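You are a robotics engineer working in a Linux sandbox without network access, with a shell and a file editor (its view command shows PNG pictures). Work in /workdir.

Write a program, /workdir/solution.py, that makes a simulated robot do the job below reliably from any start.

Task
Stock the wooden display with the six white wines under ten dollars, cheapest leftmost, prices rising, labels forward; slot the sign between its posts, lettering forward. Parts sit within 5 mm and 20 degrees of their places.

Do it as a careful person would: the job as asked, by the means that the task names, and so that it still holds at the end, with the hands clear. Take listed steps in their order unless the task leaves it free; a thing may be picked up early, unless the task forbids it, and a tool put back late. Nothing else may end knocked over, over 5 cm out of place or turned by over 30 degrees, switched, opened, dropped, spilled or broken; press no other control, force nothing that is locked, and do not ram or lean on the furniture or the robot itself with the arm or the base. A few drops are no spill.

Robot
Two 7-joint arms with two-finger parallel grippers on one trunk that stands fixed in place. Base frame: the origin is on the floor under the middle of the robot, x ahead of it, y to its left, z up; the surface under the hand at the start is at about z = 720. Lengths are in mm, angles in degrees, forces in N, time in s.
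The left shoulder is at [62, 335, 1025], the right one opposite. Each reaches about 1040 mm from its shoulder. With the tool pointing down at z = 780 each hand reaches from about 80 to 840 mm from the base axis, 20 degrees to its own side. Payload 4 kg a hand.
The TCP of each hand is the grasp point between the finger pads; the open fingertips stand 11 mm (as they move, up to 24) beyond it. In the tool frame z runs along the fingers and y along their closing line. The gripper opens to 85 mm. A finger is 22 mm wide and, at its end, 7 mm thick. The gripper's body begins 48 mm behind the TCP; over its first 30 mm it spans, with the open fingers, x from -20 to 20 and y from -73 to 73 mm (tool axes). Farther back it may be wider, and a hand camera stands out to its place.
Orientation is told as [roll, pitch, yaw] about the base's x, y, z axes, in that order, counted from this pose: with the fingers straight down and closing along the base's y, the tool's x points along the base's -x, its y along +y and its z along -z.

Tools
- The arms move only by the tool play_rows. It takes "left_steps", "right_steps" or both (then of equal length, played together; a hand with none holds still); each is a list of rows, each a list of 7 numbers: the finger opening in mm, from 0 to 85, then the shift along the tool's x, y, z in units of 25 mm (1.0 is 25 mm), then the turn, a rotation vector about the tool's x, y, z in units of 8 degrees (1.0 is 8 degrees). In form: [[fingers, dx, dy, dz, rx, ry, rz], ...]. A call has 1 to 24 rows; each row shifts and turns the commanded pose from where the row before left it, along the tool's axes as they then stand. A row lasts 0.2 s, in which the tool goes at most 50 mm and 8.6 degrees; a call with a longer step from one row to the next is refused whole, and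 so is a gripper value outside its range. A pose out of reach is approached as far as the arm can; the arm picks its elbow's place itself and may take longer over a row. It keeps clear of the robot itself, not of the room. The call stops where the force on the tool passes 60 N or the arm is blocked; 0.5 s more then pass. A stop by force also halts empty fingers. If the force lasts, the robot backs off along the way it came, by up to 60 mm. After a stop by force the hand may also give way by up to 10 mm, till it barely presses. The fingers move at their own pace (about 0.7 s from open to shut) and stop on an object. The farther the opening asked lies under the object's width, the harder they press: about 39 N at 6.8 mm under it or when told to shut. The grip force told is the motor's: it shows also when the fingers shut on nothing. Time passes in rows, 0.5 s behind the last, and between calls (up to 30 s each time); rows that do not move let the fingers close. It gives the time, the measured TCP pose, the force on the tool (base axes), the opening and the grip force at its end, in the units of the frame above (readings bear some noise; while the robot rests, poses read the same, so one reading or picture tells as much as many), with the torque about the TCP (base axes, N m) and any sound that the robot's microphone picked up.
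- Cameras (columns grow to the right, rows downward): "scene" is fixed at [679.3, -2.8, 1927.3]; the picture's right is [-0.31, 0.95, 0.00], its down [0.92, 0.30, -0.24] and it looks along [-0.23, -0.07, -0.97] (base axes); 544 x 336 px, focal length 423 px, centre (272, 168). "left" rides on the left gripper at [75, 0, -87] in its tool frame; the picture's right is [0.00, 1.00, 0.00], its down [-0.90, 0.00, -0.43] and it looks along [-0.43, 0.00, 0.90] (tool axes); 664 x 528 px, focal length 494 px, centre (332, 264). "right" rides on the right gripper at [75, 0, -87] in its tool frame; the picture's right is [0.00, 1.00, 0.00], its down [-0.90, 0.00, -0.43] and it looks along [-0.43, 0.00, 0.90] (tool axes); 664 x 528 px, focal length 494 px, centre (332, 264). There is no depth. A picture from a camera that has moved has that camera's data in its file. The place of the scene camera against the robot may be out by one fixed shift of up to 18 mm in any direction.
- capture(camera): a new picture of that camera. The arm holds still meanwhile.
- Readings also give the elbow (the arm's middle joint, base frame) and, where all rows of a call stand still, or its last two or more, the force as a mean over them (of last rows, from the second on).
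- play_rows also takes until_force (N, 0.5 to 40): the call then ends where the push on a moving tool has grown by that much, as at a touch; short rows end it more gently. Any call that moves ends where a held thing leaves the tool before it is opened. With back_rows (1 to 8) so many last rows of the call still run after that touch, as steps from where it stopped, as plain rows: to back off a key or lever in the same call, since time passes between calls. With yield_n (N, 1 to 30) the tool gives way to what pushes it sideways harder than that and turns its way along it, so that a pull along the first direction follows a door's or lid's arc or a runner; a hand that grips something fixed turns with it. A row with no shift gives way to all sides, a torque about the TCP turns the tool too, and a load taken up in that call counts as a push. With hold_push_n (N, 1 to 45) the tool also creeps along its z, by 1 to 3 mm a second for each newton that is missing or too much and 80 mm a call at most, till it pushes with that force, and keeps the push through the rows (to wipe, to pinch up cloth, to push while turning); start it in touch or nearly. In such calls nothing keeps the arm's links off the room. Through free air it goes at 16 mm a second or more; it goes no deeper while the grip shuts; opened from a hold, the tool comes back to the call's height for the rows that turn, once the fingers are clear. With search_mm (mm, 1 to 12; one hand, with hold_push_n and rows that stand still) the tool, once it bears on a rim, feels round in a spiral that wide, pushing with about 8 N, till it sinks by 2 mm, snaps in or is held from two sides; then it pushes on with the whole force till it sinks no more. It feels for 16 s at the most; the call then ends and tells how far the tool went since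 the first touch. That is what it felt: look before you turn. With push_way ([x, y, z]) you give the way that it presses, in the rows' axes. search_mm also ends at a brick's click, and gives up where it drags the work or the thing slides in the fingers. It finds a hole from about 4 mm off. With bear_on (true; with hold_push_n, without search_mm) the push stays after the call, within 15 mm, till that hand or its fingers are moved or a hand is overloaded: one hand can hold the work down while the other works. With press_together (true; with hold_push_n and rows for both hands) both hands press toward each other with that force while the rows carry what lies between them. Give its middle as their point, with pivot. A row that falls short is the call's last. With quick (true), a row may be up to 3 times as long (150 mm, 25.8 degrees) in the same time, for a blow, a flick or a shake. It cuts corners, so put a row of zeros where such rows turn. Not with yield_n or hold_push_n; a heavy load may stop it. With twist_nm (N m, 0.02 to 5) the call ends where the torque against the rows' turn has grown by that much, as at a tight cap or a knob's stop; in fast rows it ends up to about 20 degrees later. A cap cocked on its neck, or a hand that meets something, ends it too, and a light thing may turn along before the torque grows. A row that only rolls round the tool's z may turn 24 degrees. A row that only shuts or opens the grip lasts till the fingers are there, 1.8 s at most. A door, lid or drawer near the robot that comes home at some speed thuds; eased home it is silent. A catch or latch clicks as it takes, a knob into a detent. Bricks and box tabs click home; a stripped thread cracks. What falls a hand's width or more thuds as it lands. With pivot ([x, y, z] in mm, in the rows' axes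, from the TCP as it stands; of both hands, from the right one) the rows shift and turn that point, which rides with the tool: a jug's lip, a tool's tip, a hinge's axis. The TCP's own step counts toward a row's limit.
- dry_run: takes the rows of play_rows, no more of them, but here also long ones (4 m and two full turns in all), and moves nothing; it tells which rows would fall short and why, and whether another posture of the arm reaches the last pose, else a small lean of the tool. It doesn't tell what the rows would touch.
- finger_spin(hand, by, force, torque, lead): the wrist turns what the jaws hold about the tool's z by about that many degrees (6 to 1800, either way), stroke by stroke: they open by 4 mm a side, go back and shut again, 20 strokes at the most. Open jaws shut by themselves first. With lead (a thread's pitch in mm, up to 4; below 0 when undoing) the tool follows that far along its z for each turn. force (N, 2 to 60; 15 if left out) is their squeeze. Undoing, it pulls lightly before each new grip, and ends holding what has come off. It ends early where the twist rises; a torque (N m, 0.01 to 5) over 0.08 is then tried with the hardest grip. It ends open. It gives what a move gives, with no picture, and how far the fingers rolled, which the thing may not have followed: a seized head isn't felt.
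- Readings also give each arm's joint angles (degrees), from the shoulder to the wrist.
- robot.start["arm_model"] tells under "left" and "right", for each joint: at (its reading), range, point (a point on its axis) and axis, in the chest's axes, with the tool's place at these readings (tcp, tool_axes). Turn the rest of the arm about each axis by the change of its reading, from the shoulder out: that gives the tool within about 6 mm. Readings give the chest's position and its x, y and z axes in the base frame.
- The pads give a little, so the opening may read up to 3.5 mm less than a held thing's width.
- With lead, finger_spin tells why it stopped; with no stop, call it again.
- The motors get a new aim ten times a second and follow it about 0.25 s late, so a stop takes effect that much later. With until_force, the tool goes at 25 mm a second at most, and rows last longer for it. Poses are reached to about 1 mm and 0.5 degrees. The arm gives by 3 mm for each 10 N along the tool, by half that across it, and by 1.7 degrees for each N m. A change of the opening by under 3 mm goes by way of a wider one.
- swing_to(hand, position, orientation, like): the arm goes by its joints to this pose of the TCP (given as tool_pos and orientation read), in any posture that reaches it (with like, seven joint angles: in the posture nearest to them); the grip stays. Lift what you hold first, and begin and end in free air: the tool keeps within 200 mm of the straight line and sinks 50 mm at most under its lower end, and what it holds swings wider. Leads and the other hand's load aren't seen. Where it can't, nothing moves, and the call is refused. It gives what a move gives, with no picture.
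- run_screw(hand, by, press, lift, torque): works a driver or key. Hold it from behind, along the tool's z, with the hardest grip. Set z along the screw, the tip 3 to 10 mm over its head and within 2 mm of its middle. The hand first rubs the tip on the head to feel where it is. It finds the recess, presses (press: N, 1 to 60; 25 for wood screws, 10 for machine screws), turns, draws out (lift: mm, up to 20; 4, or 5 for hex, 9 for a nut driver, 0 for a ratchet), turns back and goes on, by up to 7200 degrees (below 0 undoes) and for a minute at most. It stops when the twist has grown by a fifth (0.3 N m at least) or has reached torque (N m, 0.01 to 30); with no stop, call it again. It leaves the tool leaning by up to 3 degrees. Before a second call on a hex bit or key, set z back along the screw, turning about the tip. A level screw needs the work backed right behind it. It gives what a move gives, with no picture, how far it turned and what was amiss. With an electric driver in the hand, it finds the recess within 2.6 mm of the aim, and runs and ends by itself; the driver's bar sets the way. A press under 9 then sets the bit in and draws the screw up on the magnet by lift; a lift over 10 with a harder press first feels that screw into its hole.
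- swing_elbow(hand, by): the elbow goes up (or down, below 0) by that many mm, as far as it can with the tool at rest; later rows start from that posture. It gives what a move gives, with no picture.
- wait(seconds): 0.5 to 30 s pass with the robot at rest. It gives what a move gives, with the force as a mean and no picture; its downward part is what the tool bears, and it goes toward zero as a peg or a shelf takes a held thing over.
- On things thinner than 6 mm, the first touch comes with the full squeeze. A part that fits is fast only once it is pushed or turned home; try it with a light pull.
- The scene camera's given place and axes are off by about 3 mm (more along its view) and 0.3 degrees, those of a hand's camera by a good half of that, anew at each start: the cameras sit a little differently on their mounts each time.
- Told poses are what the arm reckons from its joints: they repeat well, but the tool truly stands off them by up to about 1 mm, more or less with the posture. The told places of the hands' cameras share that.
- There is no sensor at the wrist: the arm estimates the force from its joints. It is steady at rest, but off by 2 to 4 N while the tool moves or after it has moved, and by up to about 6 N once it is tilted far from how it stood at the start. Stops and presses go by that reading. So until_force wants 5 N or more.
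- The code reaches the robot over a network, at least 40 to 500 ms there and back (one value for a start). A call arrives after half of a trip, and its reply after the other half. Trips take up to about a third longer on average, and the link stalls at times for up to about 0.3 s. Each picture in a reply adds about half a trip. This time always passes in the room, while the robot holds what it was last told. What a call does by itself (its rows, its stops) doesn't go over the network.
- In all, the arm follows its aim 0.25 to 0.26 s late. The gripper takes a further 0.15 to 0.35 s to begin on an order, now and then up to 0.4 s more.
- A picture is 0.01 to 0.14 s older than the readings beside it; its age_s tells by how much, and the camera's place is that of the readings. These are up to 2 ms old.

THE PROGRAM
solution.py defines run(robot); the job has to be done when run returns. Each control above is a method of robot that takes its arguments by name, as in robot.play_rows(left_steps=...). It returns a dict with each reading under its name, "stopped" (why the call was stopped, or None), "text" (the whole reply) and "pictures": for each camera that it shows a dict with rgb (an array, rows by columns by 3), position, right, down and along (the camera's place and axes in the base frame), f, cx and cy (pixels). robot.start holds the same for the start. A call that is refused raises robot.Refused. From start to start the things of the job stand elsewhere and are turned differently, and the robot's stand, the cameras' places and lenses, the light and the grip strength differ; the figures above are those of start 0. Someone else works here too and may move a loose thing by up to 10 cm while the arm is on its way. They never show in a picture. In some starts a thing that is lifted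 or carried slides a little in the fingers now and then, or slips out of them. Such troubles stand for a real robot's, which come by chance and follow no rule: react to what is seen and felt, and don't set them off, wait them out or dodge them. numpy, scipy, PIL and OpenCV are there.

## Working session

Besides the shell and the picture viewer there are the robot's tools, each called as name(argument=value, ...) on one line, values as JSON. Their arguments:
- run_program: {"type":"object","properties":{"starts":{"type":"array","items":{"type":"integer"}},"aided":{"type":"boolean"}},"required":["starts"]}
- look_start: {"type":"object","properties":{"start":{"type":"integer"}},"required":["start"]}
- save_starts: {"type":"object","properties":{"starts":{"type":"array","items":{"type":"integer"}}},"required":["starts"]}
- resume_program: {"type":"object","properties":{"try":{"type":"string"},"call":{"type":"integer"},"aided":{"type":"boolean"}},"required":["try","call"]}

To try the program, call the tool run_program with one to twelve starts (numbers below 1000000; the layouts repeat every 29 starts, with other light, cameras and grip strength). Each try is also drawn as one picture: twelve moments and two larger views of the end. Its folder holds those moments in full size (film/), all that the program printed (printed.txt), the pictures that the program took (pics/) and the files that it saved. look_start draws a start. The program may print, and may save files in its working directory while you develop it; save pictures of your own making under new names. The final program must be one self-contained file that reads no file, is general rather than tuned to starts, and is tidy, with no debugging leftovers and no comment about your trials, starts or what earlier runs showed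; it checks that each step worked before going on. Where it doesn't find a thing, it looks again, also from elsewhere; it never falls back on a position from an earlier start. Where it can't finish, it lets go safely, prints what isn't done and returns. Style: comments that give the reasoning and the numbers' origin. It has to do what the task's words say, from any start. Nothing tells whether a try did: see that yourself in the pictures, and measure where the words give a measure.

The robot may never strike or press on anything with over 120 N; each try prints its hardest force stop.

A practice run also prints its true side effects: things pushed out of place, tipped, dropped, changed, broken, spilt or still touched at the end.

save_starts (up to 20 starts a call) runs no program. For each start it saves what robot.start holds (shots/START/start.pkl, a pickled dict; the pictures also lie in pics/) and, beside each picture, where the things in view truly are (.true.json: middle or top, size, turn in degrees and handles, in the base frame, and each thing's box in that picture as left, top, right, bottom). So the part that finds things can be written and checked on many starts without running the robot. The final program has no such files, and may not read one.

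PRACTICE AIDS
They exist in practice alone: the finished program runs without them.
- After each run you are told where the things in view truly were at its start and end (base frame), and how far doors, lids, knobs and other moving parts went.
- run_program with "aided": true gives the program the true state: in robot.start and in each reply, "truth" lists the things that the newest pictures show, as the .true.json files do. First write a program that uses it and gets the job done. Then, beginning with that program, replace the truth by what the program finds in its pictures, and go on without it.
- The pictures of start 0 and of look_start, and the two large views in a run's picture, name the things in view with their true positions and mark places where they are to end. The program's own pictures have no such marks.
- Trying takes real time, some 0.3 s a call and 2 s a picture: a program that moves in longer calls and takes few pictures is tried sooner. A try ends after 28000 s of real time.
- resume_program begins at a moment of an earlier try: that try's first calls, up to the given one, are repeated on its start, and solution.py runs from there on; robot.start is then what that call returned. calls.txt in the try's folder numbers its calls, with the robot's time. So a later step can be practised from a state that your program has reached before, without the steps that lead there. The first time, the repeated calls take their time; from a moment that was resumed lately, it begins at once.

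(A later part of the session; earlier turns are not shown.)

```bash
cd /workdir && cat src/30_plan.py src/35_views.py
```

```text
# ---------------------------------------------------------------------------------------------
# Planning a bottle's move
# ---------------------------------------------------------------------------------------------

GRIP_HEIGHT = BOTTLE_HEIGHT - 33.0      # the pads lie just under the lip, the palm 15 mm over it
GRIP_TILTS = (0.0, 15.0, 30.0, 45.0, 60.0)
HEADING_STEP = 5.0
HEADINGS = np.arange(-180.0, 180.0, HEADING_STEP)

# A bottle is carried just over whatever lies below it. It still clears that after sliding a
# little, and if it slips further it lands softly, with its lip still between the fingers.
CARRY_LOW, CARRY_HIGH = TABLE_Z + 25.0, RIM_Z + 18.0


def carry_height(world, feet):
    """High from 85 mm off the display or the sign's stand: a radius, and as much again to climb."""
    near = np.minimum(world.off_display(feet), world.off_sign(feet)) < 85
    return np.where(near, CARRY_HIGH, CARRY_LOW)


@dataclass
class Move:
    """One grip of a bottle: the tool's poses from lifting it to holding it over its goal."""
    arm: Arm
    grip: np.ndarray
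    carry: np.ndarray
    goal: np.ndarray
    facing: float
    cost: float


class Ways:
    """Cheapest ways from one cell to all the others, over a grid of tolls."""

    def __init__(self, toll, start):
        self.shape = toll.shape
        index = np.pad(np.arange(toll.size).reshape(toll.shape), 2, constant_values=-1)
        tolls, links = np.append(toll, np.inf), []
        for step in ((0, 1), (1, 0), (1, 1), (1, -1), (1, 2), (2, 1), (1, -2), (2, -1)):
            here, there = index.ravel(), np.roll(index, step, (0, 1)).ravel()
            price = (tolls[here] + tolls[there]) / 2 * np.hypot(*step)
            links.append(np.array([price, here, there])[:, np.isfinite(price)])
        price, here, there = np.hstack(links)
        graph = sparse.csr_matrix((price, (here.astype(int), there.astype(int))), (toll.size,) * 2)
        costs, self.before = dijkstra(graph, False, np.ravel_multi_index(start, self.shape), True)
        self.costs = costs.reshape(self.shape)

    def cells_to(self, goal):
        cells = [np.ravel_multi_index(goal, self.shape)]
        while self.before[cells[-1]] >= 0:
            cells.append(self.before[cells[-1]])
        return np.unravel_index(cells[::-1], self.shape)


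def rounded(way, passes):
    """The way with its corners rounded and its ends kept."""
    way = np.array(way, float)
    for _ in range(passes):
        way[1:-1] = (way[:-2] + way[1:-1] + way[2:]) / 3
    return way


class FloorMap:
    """Cheapest ways for a bottle that is carried low, among the other things, from one place."""

    CELL = 7.5                          # divides the pockets' pitch: a lane's middle is on the grid

    def __init__(self, world, obstacles, start):
        self.world, self.start = world, start
        self.backs, self.lefts = self.CELL * np.arange(-48, 56), self.CELL * np.arange(-84, 85)
        self.points = world.display.at(self.backs[:, None], self.lefts[None, :], TABLE_Z)
        room = obstacles.room_beside(self.points, BODY_RADIUS)
        # Narrow places cost more, which centres the way in them. So do the display and the table's
        # surroundings, where a bottle that slipped might land on an edge.
        unsafe = (world.off_display(self.points) < 40) | ~world.over_table(self.points)
        toll = 1 + (25 / np.maximum(room, 1)) ** 2 + 2.0 * unsafe
        toll[room < 2] = np.inf
        toll[self.cell(start)] = min(toll[self.cell(start)], 1e3)
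        self.ways = Ways(toll * self.CELL, self.cell(start))

    def cell(self, point):
        back, left = self.world.display.local(point)
        return np.argmin(abs(self.backs - back)), np.argmin(abs(self.lefts - left))

    def cost(self, point):
        return self.ways.costs[self.cell(point)]

    def way(self, goal):
        """Feet about 10 mm apart from the start to the goal."""
        feet = np.vstack([self.start, self.points[self.ways.cells_to(self.cell(goal))][1:-1], goal])
        feet = densify(make_pose(feet * [1, 1, 0], 0, 0), 10.0, 1.0)[:, :3]
        feet[:, 2] = carry_height(self.world, feet)
        return rounded(feet, 3)


class Mover:
    """Plans moves of one bottle among the others as they now stand."""

    def __init__(self, world, arms, bottle, least_room=5.0, least_ease=0.0):
        self.world, self.arms, self.bottle = world, arms, bottle
        self.least_room, self.least_ease = least_room, least_ease
        self.things = world.obstacles(without=bottle)
        self.obstacles = {arm: arm.obstacles(bottle, arm.other.home()) for arm in arms}
        self.maps, self.ratings = {}, {}

    def floor_map(self, foot):
        if tuple(foot) not in self.maps:
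            self.maps[tuple(foot)] = FloorMap(self.world, self.things, foot)
        return self.maps[tuple(foot)]

    def penalty(self, room, ease):
        """Infinite where it can't be done; nothing from 25 mm of room and 12 degrees of ease on."""
        penalty = 12 * np.maximum(25 - room, 0) + 8 * np.maximum(12 - ease, 0)
        return np.where((room >= self.least_room) & (ease >= self.least_ease), penalty, np.inf)

    def rating(self, arm, foot, tilt):
        """For each heading, the penalty of coming to, gripping and lifting a bottle at that foot."""
        key = (arm, tuple(foot), tilt)
        if key not in self.ratings:
            grips = make_pose(foot + GRIP_HEIGHT * UP, HEADINGS, tilt)
            poses = np.array([grips, backed_off(grips, APPROACH / 2), backed_off(grips, APPROACH),
                              shifted(grips, (carry_height(self.world, foot) - foot[2]) * UP)])
            room, ease = arm.margins(poses, self.obstacles[arm], NECK_OPENING, BOTTLE_WEIGHT)
            self.ratings[key] = self.penalty(room.min(0), ease.min(0))
            for failed_arm, failed in self.bottle.failed_grips:
                alike = norm((grips - failed)[:, [0, 1, 4]]) + abs(wrap(HEADINGS - failed[3])) < 25
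                self.ratings[key] += 500 * alike * (failed_arm is arm)
        return self.ratings[key]

    def grips(self, start, goal, turn):
        """(penalty, arm, tilt, heading) of the grips that work at both ends, the best first."""
        found = []
        for arm, tilt in itertools.product(self.arms, GRIP_TILTS):
            at_goal = np.roll(self.rating(arm, goal, tilt), -round(turn / HEADING_STEP))
            both = self.rating(arm, start, tilt) + at_goal
            both += 0.3 * (abs(HEADINGS) + abs(wrap(HEADINGS + turn))) + 0.5 * tilt
            found += [(both[k], arm, tilt, HEADINGS[k])
                      for k in np.argsort(both)[:12:3] if np.isfinite(both[k])]
        return sorted(found, key=lambda grip: grip[0])

    def plan(self, start, facing, goal, new_facing):
        """The best Move that does it in one grip, or None.

        The floor map gives the bottle's way. Where along it the hand turns is a second search,
        over the steps of that way and the turn made so far, up to a full turn either way.
        """
        least_turn = wrap(new_facing - facing)
        grips = self.grips(start, goal, least_turn)
        if not grips or not np.isfinite(self.floor_map(start).cost(goal)):
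            return None
        feet = self.floor_map(start).way(goal)
        count = len(HEADINGS)
        turns = np.arange(-count, count + 1)
        tags = tag_middles(feet[:, None] + 125 * UP, facing + turns * HEADING_STEP)
        tag_penalty = self.penalty(self.things.room_beside(tags, 11).min(-1) + 3, 90)
        hand_penalty, best = {}, None
        for grip_penalty, arm, tilt, heading in grips:
            if best is not None and grip_penalty >= best.cost:
                break
            if (arm, tilt) not in hand_penalty:
                poses = make_pose(feet[:, None] + GRIP_HEIGHT * UP, HEADINGS, tilt)
                hand_penalty[arm, tilt] = self.penalty(
                    *arm.margins(poses, self.obstacles[arm], NECK_WIDTH, BOTTLE_WEIGHT))
            columns = (np.searchsorted(HEADINGS, heading) + turns) % count
            penalty = np.maximum(hand_penalty[arm, tilt][:, columns], tag_penalty)
            ways = Ways(1 + penalty / 20, (0, count))
            ends = np.flatnonzero(turns % count == round(least_turn / HEADING_STEP) % count)
            end = ends[np.argmin(ways.costs[-1, ends])]
            if not np.isfinite(ways.costs[-1, end]):
                continue
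            steps, columns = ways.cells_to((len(feet) - 1, end))
            cost = grip_penalty + penalty[steps, columns].max() + 0.2 * HEADING_STEP * abs(turns[end])
            if best is None or cost < best.cost:
                headings = heading + turns[columns] * HEADING_STEP
                headings += np.linspace(0, wrap(heading + least_turn - headings[-1]), len(steps))
                carry = rounded(make_pose(feet[steps] + GRIP_HEIGHT * UP, headings, tilt), 2)
                grip = make_pose(start + GRIP_HEIGHT * UP, heading, tilt)
                best = Move(arm, grip, carry, goal, wrap(new_facing), float(cost))
        if best is not None:
            best.cost += self.floor_map(start).cost(goal)
        return best

    def plan_from_here(self, goal, new_facing):
        return self.plan(self.bottle.foot, self.bottle.facing, goal, new_facing)

    def rest_spots(self):
        """Free places on the table where the bottle could be stood, with its own place first."""
        spots = self.floor_map(self.bottle.foot).points[3::6, 2::6].reshape(-1, 3)
        free = ((self.things.room_beside(spots, TAG_REACH) > 15)
                & (self.world.off_display(spots) > BODY_RADIUS + 18)
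                & (self.world.off_sign(spots) > BODY_RADIUS + 45) & self.world.over_table(spots))
        return ([] if self.bottle.in_pocket else [self.bottle.foot]) + list(spots[free])

    def plan_by_rest_spot(self, goal, new_facing):
        """The first of two grips: to a spot and a turn from which one more grip does the rest."""
        here, there = self.floor_map(self.bottle.foot), self.floor_map(goal)
        options = []
        for spot in self.rest_spots():
            turned = []
            for facing in new_facing + np.arange(-180, 180, 30):
                first = self.grips(self.bottle.foot, spot, wrap(facing - self.bottle.facing))
                second = self.grips(spot, goal, wrap(new_facing - facing)) if first else []
                if second:
                    cost = first[0][0] + second[0][0] + here.cost(spot) + there.cost(spot)
                    turned.append((cost, spot, facing))
            options += sorted(turned, key=lambda option: option[0])[:3]
        for _, spot, facing in sorted(options, key=lambda option: option[0]):
            move = self.plan_from_here(spot, facing)
            if move is not None and self.plan(spot, facing, goal, new_facing) is not None:
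                return move
        return None

    def plan_to_show_tag(self):
        """A turn, on the spot or elsewhere, after which a camera can see the tag well."""
        here, options = self.floor_map(self.bottle.foot), []
        for spot, turn in itertools.product(self.rest_spots(), np.arange(-180, 180, 30)):
            grips = self.grips(self.bottle.foot, spot, turn)
            if grips and (turn or here.cost(spot)):
                options.append((grips[0][0] + here.cost(spot), spot, self.bottle.facing + turn))
        for _, spot, facing in sorted(options, key=lambda option: option[0])[:60]:
            views = tag_views(self.world, self.arms, self.bottle, spot, facing)
            move = self.plan_from_here(spot, facing) if views and views[0][0] > 1 else None
            if move is not None:
                return move
        return None


# ---------------------------------------------------------------------------------------------
# Where to look from
# ---------------------------------------------------------------------------------------------

# Views of the whole table for either arm: the camera's x, its distance outward from the display's
# middle, its height, its heading (outward) and its slant. They overlap widely, and the headings
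# differ, so that the cameras' mounting errors can be told from the things' places.
SURVEY = [(470, 130, 1390, -20, 5), (320, 60, 1490, -45, 10), (520, 150, 1370, -75, 8),
          (590, 240, 1490, 5, 20), (570, 360, 1490, 10, 10), (370, 450, 1490, 15, 10),
          (380, 430, 1410, -15, 0), (380, 270, 1480, 0, 5)]
TAG_MIDDLE = (43.5, 158.0)              # the price: out from the bottle's axis, and over its foot
TAG_LEAN = 8.5                          # degrees that a tag leans back against the shoulder
FOCAL = 490.0                           # pixels, about, for either hand's camera


def tag_frame(foot, facing):
    """Middle of the price on a tag, with the tag's right, its up and its normal."""
    lean = np.radians(TAG_LEAN)
    out, right = level(facing), level(facing + 90)
    normal = out * np.cos(lean) + UP * np.sin(lean)
    return foot + TAG_MIDDLE[0] * out + TAG_MIDDLE[1] * UP, right, np.cross(normal, right), normal


def in_sight(obstacles, eyes, points):
    """Whether nothing stands between each eye and its point."""
    eyes, points = np.broadcast_arrays(eyes, points)
    steps = np.arange(8.0, 330.0, 12.0)[:, None]
    steps = np.minimum(steps, norm(eyes - points)[..., None, None])
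    along = points[..., None, :] + steps * unit(eyes - points)[..., None, :]
    return obstacles.room(along, 0.0) > 0


def random_views(point, nearest, farthest):
    """Poses, with their cameras' places, that have the point in the picture's upper part, which
    the fingers leave free."""
    low, high = [-180, -10, 5, -0.5, nearest], [180, 95, CAMERA_SQUINT, 0.5, farthest]
    heading, tilt, squint, aside, distance = np.random.default_rng(0).uniform(low, high, (40000, 5)).T
    poses = make_pose(point, heading, tilt)
    sight = unit(np.stack([-np.tan(np.radians(squint)), aside, np.ones_like(aside)], -1))
    eyes = point - distance[:, None] * np.einsum("nij,nj->ni", tool_axes(poses), sight)
    poses[:, :3] = eyes - tool_axes(poses) @ CAMERA_IN_TOOL
    return poses, eyes


def ranked_views(arm, poses, sharpness, obstacles):
    """(worth, arm, pose) of the free ones: sharp, roomy, easy and near home is best."""
    room, ease = np.min([arm.margins(poses, each, OPEN) for each in obstacles], axis=0)
    worth = (np.minimum(sharpness, 1.5) + np.minimum(room, 60) / 150 + np.minimum(ease, 20) / 100
             - norm(poses[:, :4] - arm.home()[:4]) / 2000)
    return [(worth[k], arm, poses[k]) for k in np.argsort(-worth) if room[k] > 25 and ease[k] > 3]


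def tag_views(world, arms, bottle, foot, facing):
    """Views of the tag of a bottle so stood, the best first. Prices read from 0.45 pixels a mm."""
    middle, right, up, normal = tag_frame(foot, facing)
    poses, eyes = random_views(middle, 170, 450)
    sharpness = FOCAL * (unit(eyes - middle) @ normal) / np.maximum(norm(eyes - middle), 220)
    things = world.obstacles(without=bottle)
    found = []
    for arm in arms:
        good = np.flatnonzero((sharpness > 0.5) & (posture(arm.shoulder, poses)[2] > 3))
        for end in (-17, 17):
            good = good[in_sight(things, eyes[good], middle + end * right - 8 * up)]
        obstacles = arm.obstacles(bottle, arm.other.home())
        obstacles.cylinders = np.vstack([obstacles.cylinders, Bottle(foot).cylinders()])
        found += ranked_views(arm, poses[good], sharpness[good], [obstacles])
    return sorted(found, key=lambda view: -view[0])


def slot_views(arm, other_at):
    """Views of the sign from its front, all the way down, clear of the other arm at these poses."""
    display = arm.world.display
    corners = display.at(POST_BACK, [-175, 175] * 2, np.repeat([SLOT_FLOOR_Z + 30, POST_TOP_Z + 110], 2))
    middle = corners.mean(0)
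    poses, eyes = random_views(middle, 300, 650)
    x, y, z = np.moveaxis((corners - eyes[:, None]) @ tool_axes(poses), -1, 0)
    squint = np.degrees(np.arctan2(-x, z))
    framed = ((squint > 0) & (squint < 32) & (abs(y) < 0.6 * np.hypot(x, z))).all(-1)
    sharpness = FOCAL * (unit(middle - eyes) @ level(display.yaw)) / norm(middle - eyes)
    good = framed & (sharpness > 0.3) & (posture(arm.shoulder, poses)[2] > 3)
    obstacles = [arm.obstacles(other_at=pose) for pose in other_at]
    return ranked_views(arm, poses[good], np.minimum(sharpness[good], 0.9), obstacles)
```

```bash
cd /workdir && cat src/40_see.py src/42_bottle.py src/44_survey.py
```

```text
# ---------------------------------------------------------------------------------------------
# Pictures
# ---------------------------------------------------------------------------------------------

DISC_RADIUS = 9.25                      # every cap has a gold or black disc of this size on top
CAP_Z = TABLE_Z + BOTTLE_HEIGHT


class Picture:
    """A picture with its camera. The mount's correction is shared by all of a camera's pictures."""

    def __init__(self, data, mount, opening):
        self.rgb = np.asarray(data["rgb"], np.uint8)
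        self.log = np.log(self.rgb + np.float32(20))
        self.brightness = np.median(self.rgb[..., 1]) + 1.0
        self.told_eye = np.array(data["position"], float)
        self.told_axes = np.array([data["right"], data["down"], data["along"]], float).T
        self.focal, self.centre = data["f"], np.array([data["cx"], data["cy"]]) - 0.5
        self.mount, self.opening = mount, opening

    @property
    def eye(self):
        return self.told_eye + self.told_axes @ self.mount[:3]

    @property
    def axes(self):
        return self.told_axes @ Rotation.from_rotvec(self.mount[3:6], degrees=True).as_matrix()

    def pixels(self, points):
        local = (points - self.eye) @ self.axes
        return self.centre + self.focal * local[..., :2] / np.maximum(local[..., 2:], 1.0)

    def on_level(self, pixels, height):
        """Where the rays of these pixels meet a level plane (far off, if they don't)."""
        rays = (pixels - self.centre) / self.focal @ self.axes[:, :2].T + self.axes[:, 2]
        return self.eye + rays * (height - self.eye[2]) / np.minimum(rays[..., 2:], -0.05)

    def shows(self, points, margin=2):
        return self.has(self.pixels(points), margin)

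    def has(self, pixels, margin=2):
        """Inside the picture and off the fingers, which fill its lower corners."""
        u, v = np.moveaxis(pixels, -1, 0)
        rows, columns = self.rgb.shape[:2]
        inside = (u > margin) & (u < columns - 1 - margin) & (v > margin) & (v < rows - 1 - margin)
        return inside & ((v < 325 - margin) | (abs(u - self.centre[0]) < 1.9 * self.opening - margin))

    def tones(self, points):
        """Logarithms of the colours at these points: their differences are the same in any light."""
        return sample(self.log, self.pixels(points))

    def colours(self, points):
        return sample(self.rgb, self.pixels(points)).astype(np.float32)


def sample(image, pixels):
    flat = np.resize(np.float32(pixels), (pixels.size // 2048 + 1, 1024, 2))    # OpenCV's row limit
    values = cv2.remap(image, flat, None, cv2.INTER_LINEAR, borderMode=cv2.BORDER_REPLICATE)
    return values.reshape(-1, 3)[:pixels.size // 2].reshape(*pixels.shape[:-1], 3)


def find_circles(picture, height, radius, least):
    """(centre, score) of level circles of that radius at that height, the clearest first.

    The picture is redrawn as seen from straight above. The score is how well the colour edges
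    run along the circle, whichever side is the brighter: 1 if they do all round.
    """
    rows, columns = picture.rgb.shape[:2]
    corners = picture.on_level(np.array([[0, 0], [columns, 0], [0, rows], [columns, rows]]), height)
    cell = radius / 10
    low = np.maximum(corners.min(0), picture.eye - 900)
    high = np.minimum(corners.max(0), picture.eye + 900)
    x, y = np.meshgrid(np.arange(low[0], high[0], cell), np.arange(low[1], high[1], cell))
    points = np.dstack([x, y, np.full_like(x, height)])
    tones = cv2.GaussianBlur(picture.tones(points), None, 0.7)
    tones -= 0.5 * tones.mean(-1, keepdims=True)        # glints and shadows count half
    slope = np.gradient(tones, axis=1) + 1j * np.gradient(tones, axis=0)
    doubled = (slope ** 2).sum(-1) / ((abs(slope) ** 2).sum(-1) + 0.02 ** 2) * picture.shows(points)
    offsets = np.arange(-11, 12) + 1j * np.arange(-11, 12)[:, None]
    weights = np.maximum(1 - abs(abs(offsets) - 10), 0)
    kernel = weights * np.exp(2j * np.angle(offsets)) / weights.sum()
    score = sum(cv2.filter2D(np.float32(part(doubled)), -1, np.float32(part(kernel)))
                for part in (np.real, np.imag))
    peaks = (score == ndimage.maximum_filter(score, 15)) & (score > least)
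    return sorted(zip(points[peaks], score[peaks]), key=lambda found: -found[1])


def fit_circle(picture, centre, radius):
    """Fits a level circle to the edges near it: its centre, its radius, the share of it found."""
    spokes = level(np.arange(0.0, 360.0, 6.0))
    reach = np.linspace(0.75, 1.25, 41)
    for _ in range(2):
        points = centre + radius * reach[:, None, None] * spokes
        tones = picture.tones(points)
        tones -= 0.5 * tones.mean(-1, keepdims=True)
        steepness = norm(ndimage.gaussian_filter1d(tones, 2, axis=0, order=1))
        steepness *= np.exp(-((reach[:, None] - 1) / 0.25) ** 2)
        weights = np.maximum(steepness / (steepness.max(0) + 1e-9) - 0.8, 0) + 1e-9
        found = radius * (reach @ weights) / weights.sum(0)
        terms = np.column_stack([spokes[:, :2], np.ones(len(spokes))])
        shown = picture.shows(points[20])
        fit = np.array([0, 0, radius])
        for tolerance in (0.2, 0.1, 0.05, 0.04, 0.03):
            trust = shown / (1 + ((found - terms @ fit) / (tolerance * radius)) ** 2)
            fit = np.linalg.lstsq(terms * trust[:, None], found * trust, rcond=None)[0]
        centre = centre + [*fit[:2], 0]
    return centre, fit[2], np.mean(shown & (abs(found - terms @ fit) < 0.05 * radius))


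# ---------------------------------------------------------------------------------------------
# What a picture tells of a bottle
# ---------------------------------------------------------------------------------------------

# One half of the string that carries the tag, from the knot to the back of the neck: degrees from
# the label, distance from the axis, height over the foot. Unlike the label it shows from above.
STRING = np.array([(0, 38, 200.5), (15, 34.5, 204), (45, 29.5, 209), (75, 23, 216),
                   (105, 19, 221), (180, 17, 228)])
FACINGS = np.arange(-180.0, 180.0, 2.0)

# The tags' handwriting, traced from them: each character's width and its pen stroke as x, y, x,
# y, ... in tenths of a millimetre, y downward. The pen is 23 wide; every price is 32.5 mm long.
PEN_STROKES = {
    "$": (87, [65, 17, 34, 21, 20, 37, 67, 77, 64, 87, 28, 103, 12, 87, 30, 104, 59, 4]),
    ".": (34, [11, 90, 16, 96]),
    "0": (69, [47, 14, 27, 27, 9, 72, 22, 95, 43, 85, 63, 37, 58, 17, 47, 14]),
    "1": (40, [27, 16, 11, 93]),
    "2": (81, [24, 25, 46, 14, 62, 25, 51, 51, 7, 87, 17, 94, 61, 86]),
    "3": (74, [22, 20, 45, 13, 60, 25, 34, 52, 56, 68, 46, 90, 22, 96, 8, 85]),
    "4": (76, [40, 13, 20, 37, 12, 57, 20, 65, 58, 63, 61, 38, 45, 96]),
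    "5": (69, [64, 12, 32, 16, 20, 39, 53, 71, 37, 91, 19, 96, 0, 87]),
    "6": (76, [53, 13, 25, 40, 3, 82, 20, 95, 43, 87, 60, 66, 34, 48]),
    "7": (65, [21, 15, 55, 16, 60, 25, 17, 94]),
    "8": (82, [17, 32, 43, 14, 70, 17, 71, 30, 13, 83, 30, 96, 56, 83, 58, 72, 16, 32]),
    "9": (71, [50, 58, 26, 58, 14, 43, 27, 19, 48, 13, 56, 38, 41, 93])}


def clear_of_neck(picture, foot, points):
    """Whether the camera sees these points of a bottle's shoulder past its neck."""
    rays = (picture.eye - points) / (picture.eye - points)[..., 2:]
    offsets, slopes = (points - foot)[..., :2], rays[..., :2]
    rise = -np.sum(offsets * slopes, -1) / np.maximum(np.sum(slopes ** 2, -1), 1e-6)
    rise = np.clip(rise, 0, foot[2] + BOTTLE_HEIGHT - points[..., 2])
    return picture.shows(points) & (norm(offsets + rise[..., None] * slopes) > 17.5)


def string_scores(picture, foot):
    """For each of FACINGS, how much of a thin white line runs where the string then would."""
    angles = np.arange(6.0, 110.0, 4.0)
    radii, heights = (np.interp(angles, STRING[:, 0], STRING[:, k])[:, None] for k in (1, 2))
    around = FACINGS[:, None, None] + np.array([angles, -angles])
    points = foot + radii * level(around) + heights * UP
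    across = unit(np.cross(np.gradient(points, axis=2), points - picture.eye))
    # The glass lets hardly any blue through, so the string stands out most in the weakest colour.
    tones = picture.tones(points + np.array([-2.6, -0.6, 0.6, 2.6])[:, None, None, None, None] * across)
    tones = tones.min(-1)
    ridge = np.maximum(tones[1], tones[2]) - np.maximum(tones[0], tones[3])
    return np.mean(np.clip(ridge / 0.3, 0, 1) * clear_of_neck(picture, foot, points), (1, 2))


def find_facing(pictures, foot):
    """Bearing of the label, and by how much it beats every bearing over 30 degrees from it."""
    scores = sum(string_scores(picture, foot) for picture in pictures)
    scores = ndimage.gaussian_filter1d(scores, 1.0, mode="wrap")
    facing = FACINGS[np.argmax(scores)]
    return facing, scores.max() - scores[abs(wrap(FACINGS - facing)) > 30].max()


def is_white(pictures, foot):
    """Light passes through a white wine: its shoulder has over half of the picture's brightness,
    a red wine's under a third."""
    points = foot + 29 * level(FACINGS) + 203 * UP
    shares = [picture.colours(points)[clear_of_neck(picture, foot, points), 1] / picture.brightness
              for picture in pictures]
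    return np.median(np.concatenate(shares)) > 0.41


def written(text):
    """The text as ink, at four pixels a millimetre."""
    starts = np.cumsum([0] + [PEN_STROKES[character][0] for character in text])
    scale = 325 / starts[-1]
    ink = np.zeros((300, 700), np.uint8)
    for start, character in zip(starts, text):
        points = np.reshape(PEN_STROKES[character][1], (-1, 2)) + [start - starts[-1] / 2, -55]
        points = np.rint(points * scale * [2, 2.1] + [350, 150]).astype(np.int32)
        cv2.polylines(ink, [points], False, 255, round(46 * scale))
    return cv2.resize(np.float32(ink), (140, 60), interpolation=cv2.INTER_AREA)


def read_price(picture, foot, facing):
    """The price in cents and how sure that is, or (None, 0).

    The tag is redrawn as seen from the front. A guess is written out, stretched onto the ink and
    improved digit by digit. It is the surer, the worse the next best reading fits than itself.
    """
    middle, right, up, _ = tag_frame(foot, facing)
    points = (middle + np.arange(-28, 28, 0.25)[:, None] * right
              + np.arange(22, -18, -0.25)[:, None, None] * up)
    grey = picture.colours(points).mean(-1)
    paper = cv2.morphologyEx(cv2.GaussianBlur(grey, None, 1.0), cv2.MORPH_CLOSE, np.ones((25, 25)))
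    ink = np.float32(np.clip((paper - grey) / (paper + 10), 0, 1) * picture.shows(points))
    fits = {}

    def misfit(text, warp):
        if text not in fits:
            try:
                pattern = cv2.GaussianBlur(written(text), None, 1.2)
                likeness, warp = cv2.findTransformECC(pattern, ink, warp.copy(), cv2.MOTION_AFFINE,
                                                      (3, 20, 1e-4), None, 3)
            except cv2.error:           # nothing like it there
                likeness = 0.0
            fits[text] = (1 - likeness, warp)
        return fits[text][0]

    for text in ("$8.88", "$18.88"):
        match = cv2.matchTemplate(ink, cv2.GaussianBlur(written(text), None, 3), cv2.TM_CCOEFF_NORMED)
        x, y = cv2.minMaxLoc(match)[3]
        warp = np.float32([[1, 0, x], [0, 1, y]])
        for place in [k for k, character in enumerate(text) if character.isdigit()] * 2:
            text = min((text[:place] + digit + text[place + 1:] for digit in "0123456789"),
                       key=lambda guess: misfit(guess, warp))
            warp = fits[text][1]
    best, second = sorted(fits, key=lambda text: fits[text][0])[:2]
    if fits[best][0] > 0.2:
        return None, 0.0
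    return int(best[1:].replace(".", "")), fits[second][0] / fits[best][0] - 1


def find_sink(picture, top, heading):
    """How far the cap of a held bottle lies under that top; good to 3 mm.

    Only a part of the disc may show, and then it looks much the same whether it has sunk or come
    nearer. But the neck stays near the pads' middle, so only small shifts are tried.
    """
    sinks, shifts = np.arange(-5.0, 40.0, 0.5), np.linspace(-2.5, 2.5, 11)
    offsets = (-sinks[:, None, None, None] * UP + shifts[:, None, None] * level(heading)
               + np.linspace(-1.5, 1.5, 7)[:, None] * level(heading + 90))
    spokes = level(np.arange(0.0, 360.0, 8.0))
    points = top + offsets[..., None, :] + DISC_RADIUS * spokes
    step = picture.tones(points + 0.35 * spokes) - picture.tones(points - 0.35 * spokes)
    step -= 0.5 * step.mean(-1, keepdims=True)
    shown = picture.shows(points, 6)
    score = norm(np.sum(step * shown[..., None], -2)) / (shown.sum(-1) + 8)
    return sinks[np.argmax(score.max((1, 2)))]


# ---------------------------------------------------------------------------------------------
# Putting the table together from many pictures
# ---------------------------------------------------------------------------------------------

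@dataclass(eq=False)
class Sight:
    """A circle's middle in one picture. Its place follows the camera's calibration."""
    picture: Picture
    pixel: np.ndarray
    height: float
    score: float

    @property
    def place(self):
        return self.picture.on_level(self.pixel, self.height)


def circle_sights(picture, height, radius):
    """True circles score over 0.5 and show over 0.6 of their edge. So do a few in a carpet."""
    sights = []
    for centre, score in find_circles(picture, height, radius, 0.45):
        centre, found_radius, share = fit_circle(picture, centre, radius)
        if share > 0.55 and abs(found_radius / radius - 1) < 0.13 and picture.shows(centre):
            sights.append(Sight(picture, picture.pixels(centre), height, score))
    return sights


def cap_sights(picture, world):
    """Of bottles on the table, and of those in pockets, which stand a little higher."""
    sights = circle_sights(picture, CAP_Z, DISC_RADIUS)
    for sight in sights if world.display is not None else ():
        if world.off_display(picture.on_level(sight.pixel, POCKET_FLOOR_Z + BOTTLE_HEIGHT)) == 0:
            sight.height = POCKET_FLOOR_Z + BOTTLE_HEIGHT
    return sights


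def group_sights(sights, tolerance):
    """Sights that fall on the same place, at most one of each picture in a group."""
    groups = []
    for sight in sorted(sights, key=lambda sight: -sight.score):
        for group in groups:
            if (norm(middle_of(group) - sight.place) < tolerance
                    and all(other.picture is not sight.picture for other in group)):
                group.append(sight)
                break
        else:
            groups.append([sight])
    return groups


def middle_of(sights):
    return np.median([sight.place for sight in sights], axis=0)


def find_display(sights):
    """Its frame and the sights of each pocket, or None: both end pockets and three more in line."""
    best, places = None, np.reshape([sight.place for sight in sights], (-1, 3))
    for first, last in itertools.combinations(places, 2):
        if abs(norm(first - last) - 2 * pocket_left(0)) > 8:
            continue
        # The front is the long side that faces the robot.
        frame = Frame((first + last) / 2 * [1, 1, 0], bearing(first - last) % 180 - 90)
        pockets = frame.at(0, pocket_left(np.arange(POCKET_COUNT)), RIM_Z)
        near = norm(pockets[:, None] - places) < 9
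        if near.any(1).sum() >= POCKET_COUNT - 1 and (best is None or near.sum() > best[1].sum()):
            best = frame, near
    return best and (best[0], [list(itertools.compress(sights, row)) for row in best[1]])


def calibrate(mounts, display, pockets, caps):
    """Corrects the cameras' mounts and the display's place, so that all the sights agree.

    A mount is off by about 1.5 mm (more along the view) and 0.15 degrees; a sight by 0.5 mm.
    """
    def misfits(values):
        for mount, corrected in zip(mounts, values[3:].reshape(-1, 6)):
            mount[:] = corrected
        display.origin[:2], display.yaw = values[:2], values[2]
        errors = [sight.place - display.at(0, pocket_left(index), RIM_Z)
                  for index, group in enumerate(pockets) for sight in group]
        for group in caps:
            places = np.array([sight.place for sight in group])
            errors += list(places - places.mean(0))
        usual = np.tile([1.5, 1.5, 2.5, 0.15, 0.15, 0.15], len(mounts))
        return np.r_[np.ravel(errors) / 0.5, values[3:] / usual]

    start = np.r_[display.origin[:2], display.yaw, np.ravel(mounts)]
    misfits(optimize.least_squares(misfits, start, loss="soft_l1", f_scale=2).x)


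def find_bottles(pictures, sights):
    """A cap counts as a bottle's where the views of it agree and a tag's string lies under it."""
    bottles = []
    for group in group_sights(sights, 6):
        top = middle_of(group)
        foot = top - BOTTLE_HEIGHT * UP
        showing = [picture for picture in pictures if picture.shows(top, 12)]
        if len(group) < len(showing) / 2 or any(norm(b.foot - foot) < 60 for b in bottles):
            continue
        seen_in = [sight.picture for sight in group]
        facing, lead = find_facing(seen_in, foot)
        if lead > (0.1 if len(group) > 1 else 0.25):
            bottles.append(Bottle(foot, facing, is_white(seen_in, foot)))
    return bottles


def sign_corners(middle, axes):
    """From the middle of its lower edge, and its back, left and up as the columns of a matrix."""
    corners = itertools.product((-0.5, 0.5), (-0.5, 0.5), (0, 1))
    return middle + (np.array(list(corners)) * [SIGN_THICKNESS, SIGN_LENGTH, SIGN_HEIGHT]) @ axes.T


def outline_contrast(picture, corners):
    """How much darker it is just inside a box's outline than just outside, summed along it."""
    outline = cv2.convexHull(np.float32(picture.pixels(corners)))[:, 0]
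    sides = np.roll(outline, -1, 0) - outline
    pixels = outline + np.linspace(0.05, 0.95, 25)[:, None, None] * sides
    outward = unit(sides[:, ::-1] * [1, -1]) * np.array([0.6, 1.8])[:, None, None, None]
    step = (sample(picture.log, pixels + outward) - sample(picture.log, pixels - outward)).mean((0, -1))
    return np.sum(np.clip(step, -0.2, 1.0) * picture.has(pixels) * np.sqrt(norm(sides))) / 25


def fit_outline(pictures, corners_at, spans):
    """The values, within about these spans of nothing, whose box has the clearest outline.

    One value after another is tried all over its span, which then shrinks: a plain climb would
    get stuck on an edge of the box's stand or its shadow.
    """
    values = np.zeros(len(spans))
    for shrink in (1, 0.5, 0.2, 0.05):
        for step in np.diag(spans) * shrink:
            values = max(values + np.linspace(-1, 1, 25)[:, None] * step, key=lambda tried: sum(
                outline_contrast(picture, corners_at(tried)) for picture in pictures))
    return values


def find_sign(pictures):
    """The sign upright in its stand, or None. Just under its top edge it is a thin line that is
    black from every side, with the lighter table to be seen on both sides of it."""
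    cell, half = 3.0, 60
    x, y = np.meshgrid(np.arange(225, 900, cell), np.arange(-700, 700, cell), indexing="ij")
    points = np.dstack([x, y, np.full_like(x, SIGN_STAND_Z + SIGN_HEIGHT - 2)])
    shown = np.array([picture.shows(points) for picture in pictures])
    light = np.array([picture.colours(points)[..., 1] / picture.brightness for picture in pictures])
    light = np.float32(np.sum(np.minimum(light, 0.8) * shown, 0) / np.maximum(shown.sum(0), 1))
    light[shown.sum(0) < 2] = 0.4       # what isn't seen twice counts as neither dark nor light
    best = (0.0, None)
    for yaw in np.arange(-90.0, 90.0, 1.5):
        kernel = np.zeros((2 * half + 1,) * 2, np.float32)
        ends = np.rint(half + np.outer([1, -1], level(yaw + 90)[1::-1]) * SIGN_LENGTH / 2 / cell)
        cv2.line(kernel, *ends.astype(int).tolist(), 1)
        line = cv2.filter2D(light, -1, kernel / kernel.sum())
        aside = np.rint(level(yaw)[:2] * 20 / cell).astype(int)
        score = np.minimum(np.roll(line, aside, (0, 1)), np.roll(line, -aside, (0, 1))) - line
        if score.max() > best[0]:
            best = (score.max(), Frame(points.reshape(-1, 3)[score.argmax()], yaw))
    if best[0] < 0.15:
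        return None
    rough = best[1]
    rough.origin[2] = SIGN_STAND_Z

    def frame_at(values):
        return Frame(rough.at(values[0], values[1]), rough.yaw + values[2])

    def corners_at(values):
        return sign_corners(frame_at(values).origin, frame_at(values).axes)

    return frame_at(fit_outline(pictures, corners_at, [20, 15, 2]))


def find_lettering(picture, middle, axes):
    """The sign's middle and axes, slid and turned in its own plane to where the picture shows the
    thin white frame round its lettering (308.4 x 82.7 mm); or None if it shows no such frame."""
    cell, centre = 0.5, middle + axes @ [-SIGN_THICKNESS / 2, 0, SIGN_HEIGHT / 2]
    lefts, ups = np.arange(-200, 200, cell), np.arange(-120, 120, cell)
    points = centre + lefts[:, None] * axes[:, 1] + ups[:, None, None] * axes[:, 2]
    lines = cv2.morphologyEx(picture.tones(points).mean(-1), cv2.MORPH_TOPHAT, np.ones((11, 11)))
    lines = np.float32(np.tanh(lines) * picture.shows(points))
    frame = np.array([(-1, -1), (1, -1), (1, 1), (-1, 1)]) * [154.2, 41.35] / cell
    matches = []
    for pitch in np.arange(-12, 12.1, 0.25):
        turn = Rotation.from_euler("x", pitch, degrees=True).as_matrix()
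        pattern = np.zeros((341, 661), np.uint8)
        corners = np.int32(16 * (frame @ turn[1:, 1:].T + [330, 170]))      # in 1/16 of a cell
        cv2.polylines(pattern, [corners], True, 255, 2, cv2.LINE_AA, 4)
        match = cv2.matchTemplate(lines, np.float32(pattern / pattern.sum()), cv2.TM_CCORR)
        _, score, _, (column, row) = cv2.minMaxLoc(match)
        matches.append((score, points[row + 170, column + 330], axes @ turn))
    score, centre, axes = max(matches, key=lambda found: found[0])
    if score < 0.25:                    # the frame scores about 0.6, other things under 0.15
        return None
    return centre - axes @ [-SIGN_THICKNESS / 2, 0, SIGN_HEIGHT / 2], axes
```

```bash
cd /workdir && cat src/50_sign.py src/60_eyes.py src/80_job.py
```

```text
# ---------------------------------------------------------------------------------------------
# Planning the sign's move
# ---------------------------------------------------------------------------------------------

SIGN_GRIP = SIGN_HEIGHT - 12.0          # the pads lie on the board, the tilted palm just over it
SIGN_OPENING = 40.0
SLOT_END = 171.0                        # from the display's middle: 1 mm of play at each end
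ENTRY_PITCH, ENTRY_DEPTH = 4.0, 12.0    # one corner is that deep while the other is as far above
ENTRY_OUT = SLOT_END - 6.0              # the middle of the slot's opening, which is 13 mm long
HOVER_Z = POST_TOP_Z + ENTRY_DEPTH


@dataclass
class SignGrip:
    """How the sign sits in a hand: the middle of its lower edge and its axes, in tool axes."""
    arm: Arm
    pose: np.ndarray                    # of the tool, at the sign's stand
    middle: np.ndarray
    axes: np.ndarray
    lean: float                         # toward the robot over the slot, where the reach needs it

    def sign_at(self, pose):
        return pose[:3] + tool_axes(pose) @ self.middle, tool_axes(pose) @ self.axes

    def seen(self, pose, middle, axes):
        self.middle, self.axes = (middle - pose[:3]) @ tool_axes(pose), tool_axes(pose).T @ axes

    def pose_with(self, middle, axes):
        tool = axes @ self.axes.T
        return pose_from_axes(middle - tool @ self.middle, tool)

    def pose_for(self, back, out, height, pitch):
        """Tool pose that has the sign's lower corner on the arm's own side at that place of the
        display's frame, and the other end raised by the pitch. The deeper, the less it may lean."""
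        display, end = self.arm.world.display, self.arm.outward
        lean = self.lean * np.interp(POST_TOP_Z - height, [ENTRY_DEPTH, 45], [1, 0.25])
        turn = Rotation.from_euler("xy", [-end * pitch, -lean], degrees=True).as_matrix()
        axes = display.axes @ turn
        corner = display.at(back, end * out, height)
        return self.pose_with(corner - end * SIGN_LENGTH / 2 * axes[:, 1], axes)

    def way_up(self):
        """Out of the stand, up in front of the bottles, over them and to well before the posts."""
        over_caps = POCKET_FLOOR_Z + BOTTLE_HEIGHT + 45
        return [shifted(self.pose, 130 * UP), self.pose_for(-90, SIGN_LENGTH / 2, over_caps, 0),
                self.pose_for(POST_BACK - 45, ENTRY_OUT, HOVER_Z, ENTRY_PITCH)]

    def way_in(self):
        return [self.pose_for(POST_BACK, ENTRY_OUT, HOVER_Z, ENTRY_PITCH),
                self.pose_for(POST_BACK, SLOT_END, POST_TOP_Z - ENTRY_DEPTH, 0),
                self.pose_for(POST_BACK, SIGN_LENGTH / 2, SLOT_FLOOR_Z, 0)]


def sign_grips(world, arms):
    """Grips of the top edge, over the sign's weight, the best first.

    The fingers must lie in the sign's plane. They are tilted along it, away from the arm's side:
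    the more so, the lower the wrist stays at the posts, and the more it is twisted at the stand.
    """
    found = []
    for arm, tilt, lean in itertools.product(arms, np.arange(0.0, 52.0, 3.0), (0.0, 4.0, 8.0, 12.0)):
        pose = make_pose(world.sign.at(0, 0, SIGN_GRIP), world.sign.yaw - 90 * arm.outward, tilt)
        to_tool = tool_axes(pose).T
        grip = SignGrip(arm, pose, to_tool @ (-SIGN_GRIP * UP), to_tool @ world.sign.axes, lean)
        poses = densify([backed_off(pose, APPROACH), pose] + grip.way_up() + grip.way_in(), 20, 5)
        room, ease = arm.margins(poses, arm.obstacles(world.sign, arm.other.home()), SIGN_OPENING)
        if room.min() > 8:
            found.append((min(ease.min(), 8) + min(room.min(), 30) / 4 - lean / 3 - tilt / 50, grip))
    return [grip for _, grip in sorted(found, key=lambda option: -option[0])]


# ---------------------------------------------------------------------------------------------
# Looking
# ---------------------------------------------------------------------------------------------

@dataclass
class Overview:
    """A picture of the fixed camera, with the balls that cover the arms in it."""
    picture: Picture
    centres: np.ndarray
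    radii: np.ndarray

    def shows(self, point):
        sight = unit(self.picture.eye - point)
        past_arms = (norm(np.cross(self.centres - point, sight)) - self.radii).min()
        return past_arms > 40 and self.picture.shows(point, 15)

    def patch(self, point):
        """The fine pattern round the point, which the arms' soft shadows hardly change."""
        span = np.linspace(-32, 32, 17)
        tones = self.picture.tones(point + span[:, None] * level(0.0) + span[:, None, None] * level(90.0))
        return unit((tones - cv2.GaussianBlur(tones, None, 4)).ravel())


class Eyes:
    """Finds the things, and notices when they are no longer where they were."""

    def __init__(self, robot, world, arms):
        self.robot, self.world, self.arms = robot, world, arms
        self.mounts = {camera: np.zeros(6) for camera in (*SIDES, "scene")}
        self.calibrated = False
        self.overviews, self.moved_before = [], {}
        self.chance = np.random.default_rng(0)

    def picture(self, camera, opening):
        data = self.robot.capture(camera=camera)["pictures"][camera]
        return Picture(data, self.mounts[camera], opening)

    def take_overview(self):
        centres, radii = [], []
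        for arm in self.arms:
            balls = arm_balls(arm.shoulder, arm.pose, OPEN)
            centres += [*balls[0], arm.reading("elbow"), (arm.reading("elbow") + arm.shoulder) / 2]
            radii += [*balls[1], ELBOW_RADIUS, 110]
        self.overviews.append(Overview(self.picture("scene", np.inf), np.array(centres), np.array(radii)))

    def note_own_move(self, bottle):
        self.moved_before[bottle] = len(self.overviews)

    def check_unmoved(self):
        """Compares each neck and each end of the sign with the last overview that showed it.

        A patch matches its earlier self by over 0.65, and one 20 mm or more away by under 0.45.
        """
        self.take_overview()
        *earlier, now = self.overviews
        marks = [(bottle, bottle.foot + 275 * UP, self.moved_before.get(bottle, 0))
                 for bottle in self.world.bottles]
        marks += [("the sign", end, 0) for end in self.world.sign.at(0, [-160, 160], SIGN_HEIGHT)]
        for thing, point, since in marks:
            before = [overview for overview in earlier[since:] if overview.shows(point)]
            if before and now.shows(point) and now.patch(point) @ before[-1].patch(point) < 0.55:
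                raise Trouble("%s seems to have been moved" % thing)

    def look_round(self, scatter):
        """Pictures from the SURVEY's views. The right arm begins: no wall is on its side."""
        pictures, pockets, found = [], [], None
        for arm in self.arms[::-1]:
            for x, outward, z, heading, slant in SURVEY:
                eye = [x, self.world.middle + arm.outward * outward, z]
                eye += self.chance.uniform(-scatter, scatter, 3)
                if arm.go(camera_pose(eye, arm.outward * heading, slant)):
                    pictures.append(self.picture(arm.side, OPEN))
                    if not self.calibrated:
                        pockets += circle_sights(pictures[-1], RIM_Z, POCKET_RADIUS)
                        found = find_display(pockets)
                        self.world.display = found and found[0]
            arm.park()
        if self.world.display is None:
            raise Trouble("the display is not to be seen")
        caps = [sight for picture in pictures for sight in cap_sights(picture, self.world)]
        if not self.calibrated:
            clear = [group for group in group_sights(caps, 9)
                     if len(group) > 1 and np.mean([sight.score for sight in group]) > 0.75]
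            calibrate([self.mounts[side] for side in SIDES], *found, clear)
            self.calibrated = True
        return pictures, caps

    def survey(self):
        """Finds everything anew. Every survey after the first looks from slightly other places."""
        world = self.world
        for arm in self.arms:
            arm.park()
        world.in_doubt, scatter = True, 25 if self.overviews else 0
        for _ in range(2):
            self.overviews, self.moved_before = [], {}
            self.take_overview()
            pictures, caps = self.look_round(scatter)
            bottles, sign, scatter = find_bottles(pictures, caps), find_sign(pictures), 25
            if len(bottles) >= max(len(world.bottles), POCKET_COUNT) and sign is not None:
                break
        if sign is None:
            raise Trouble("the sign is not to be seen upright in its stand")
        for k, new in enumerate(bottles):
            for old in world.bottles:
                if norm(old.foot[:2] - new.foot[:2]) < 30:      # too near to be another bottle
                    old.foot, old.facing, bottles[k] = new.foot, new.facing, old
        world.bottles, world.sign, world.in_doubt = bottles, sign, False
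        world.note_table()

    def look_closely(self, arm, bottle):
        """Corrects the bottle's place from just over it. Returns the shift and the turn."""
        picture = self.picture(arm.side, arm.opening)
        shifts = [sight.place - bottle.top for sight in circle_sights(picture, bottle.top[2], DISC_RADIUS)]
        shift = min(shifts, key=norm, default=None)
        if shift is None or norm(shift) > 25:
            raise Trouble("%s is not there" % bottle)
        bottle.foot = bottle.foot + shift
        facing, lead = find_facing([picture], bottle.foot)
        turn = wrap(facing - bottle.facing) if lead > 0.15 else 0.0
        bottle.facing += turn
        return norm(shift), abs(turn)

    def read_tag(self, bottle, views):
        """Tries up to four views, 60 mm or more apart, until the price is beyond doubt."""
        bottle.tag_tried, tried = True, []
        for _, arm, pose in views:
            if len(tried) < 4 and all(norm(pose[:3] - other[:3]) > 60 for other in tried):
                tried.append(pose)
                arm.other.park()
                self.check_unmoved()
                if arm.go(pose):
                    price, sureness = read_price(self.picture(arm.side, OPEN), bottle.foot, bottle.facing)
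                    if sureness > 0.3:  # right readings reach over 0.7, wrong ones under 0.1
                        bottle.price = price
                        return


# ---------------------------------------------------------------------------------------------
# The job
# ---------------------------------------------------------------------------------------------

PRICE_LIMIT = 1000                      # cents
FACING_TOLERANCE = 12.0                 # the task allows 20 degrees, a reading may be 8 off


class Job:
    """Each step does the next thing that the table, as last seen, still needs."""

    def __init__(self, robot):
        self.world = World()
        self.arms = [Arm(robot, side, self.world) for side in SIDES]
        self.arms[0].other, self.arms[1].other = self.arms[::-1]
        self.eyes = Eyes(robot, self.world, self.arms)
        self.needs_survey, self.unchecked_moves, self.done = True, False, False

    @property
    def unread(self):
        return [bottle for bottle in self.world.bottles if bottle.white and bottle.price is None]

    @property
    def wines(self):
        """Those that belong in the display, the cheapest first."""
        cheap = [bottle for bottle in self.world.bottles
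                 if bottle.price is not None and bottle.price < PRICE_LIMIT]
        return sorted(cheap, key=lambda bottle: bottle.price)

    def goals(self):
        """Foot and facing for each bottle that isn't yet where it belongs."""
        wines, world = self.wines, self.world
        all_known = len(wines) == POCKET_COUNT
        goals = {bottle: bottle.found_at for bottle in world.bottles
                 if bottle.found_at and bottle not in wines and (all_known or bottle.price is not None)}
        if all_known:
            goals.update({bottle: (world.pocket(index), world.display.yaw + 180)
                          for index, bottle in enumerate(wines)})
        return {bottle: (foot, facing) for bottle, (foot, facing) in goals.items()
                if norm(bottle.foot - foot) > 10 or abs(wrap(bottle.facing - facing)) > FACING_TOLERANCE}

    def read_tags(self):
        views = {bottle: tag_views(self.world, self.arms, bottle, bottle.foot, bottle.facing)
                 for bottle in self.unread if not bottle.tag_tried}
        by_arm_and_heading = {bottle: (found[0][1].side, found[0][2][3])
                              for bottle, found in views.items() if found}
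        for bottle in sorted(by_arm_and_heading, key=by_arm_and_heading.get):
            self.eyes.read_tag(bottle, views[bottle])

    def movers(self, bottles):
        """Planners for these bottles: with the usual margins, then with the least that will do."""
        for margins in ((5.0, 0.0), (2.0, -2.0)):
            yield [Mover(self.world, self.arms, bottle, *margins) for bottle in bottles]

    def move_toward(self, goals):
        """The easiest direct move, else one by way of a rest spot. Bottles behind the display go
        first: their lanes lead through pockets, which are still empty then."""
        def rank(option):
            bottle, move = option
            return move.cost - 600 * (self.world.display.local(bottle.foot)[0] > 60)

        for movers in self.movers(goals):
            options = [(mover.bottle, mover.plan_from_here(*goals[mover.bottle])) for mover in movers]
            options = [option for option in options if option[1] is not None]
            if options:
                return min(options, key=rank)
            for mover in movers:
                move = mover.plan_by_rest_spot(*goals[mover.bottle])
                if move is not None:
                    return mover.bottle, move
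        raise Trouble("no grip is free for " + " or ".join(map(str, goals)))

    def move_to_show_tag(self):
        for movers in self.movers(self.unread):
            for mover in movers:
                move = mover.plan_to_show_tag()
                if move is not None:
                    bottle = mover.bottle
                    bottle.found_at = bottle.found_at or (bottle.foot, bottle.facing)
                    return bottle, move
        raise Trouble("%d of the %d wines are found" % (len(self.wines), POCKET_COUNT))

    def slot_sign(self):
        for grip in sign_grips(self.world, self.arms)[:20:4]:
            if SignHandler(self.eyes, grip).run():
                return
        raise Trouble("no grip is free for the sign")

    def step(self):
        if self.needs_survey:
            self.eyes.survey()
            self.needs_survey = self.unchecked_moves = False
        self.read_tags()
        if len(self.wines) > POCKET_COUNT:
            self.world.bottles = []
            raise Trouble("more wines seem to fit than there are pockets")
        goals = self.goals()
        if goals or len(self.wines) < POCKET_COUNT:
            bottle, move = self.move_toward(goals) if goals else self.move_to_show_tag()
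            self.unchecked_moves = True
            BottleHandler(self.eyes, bottle, move).run()
        elif self.unchecked_moves:      # once the sign is up, the bottles are hard to get at
            self.needs_survey = True
        else:
            self.slot_sign()
            self.done = True

    def report(self):
        if self.done:
            print("Done: from the left", ", ".join("$%.2f" % (b.price / 100) for b in self.wines))
            return
        print("Not done: the sign isn't slotted.")
        if len(self.wines) != POCKET_COUNT:
            print("Not done: %d of the %d wines are known." % (len(self.wines), POCKET_COUNT))
        for bottle in self.goals():
            print("Not done: %s isn't in its place." % bottle)


def run(robot):
    job, troubles = Job(robot), 0
    for arm in job.arms:
        arm.rise()
    for arm in job.arms:
        arm.swing_home()
    for _ in range(40):                 # a job without troubles takes about ten steps
        try:
            job.step()
        except (Trouble, robot.Refused) as trouble:
            print("Trouble: %s." % trouble)
            job.needs_survey, troubles = True, troubles + 1
        if job.done or troubles > 8:
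            break
    for arm in job.arms:
        arm.park()
    job.report()
```

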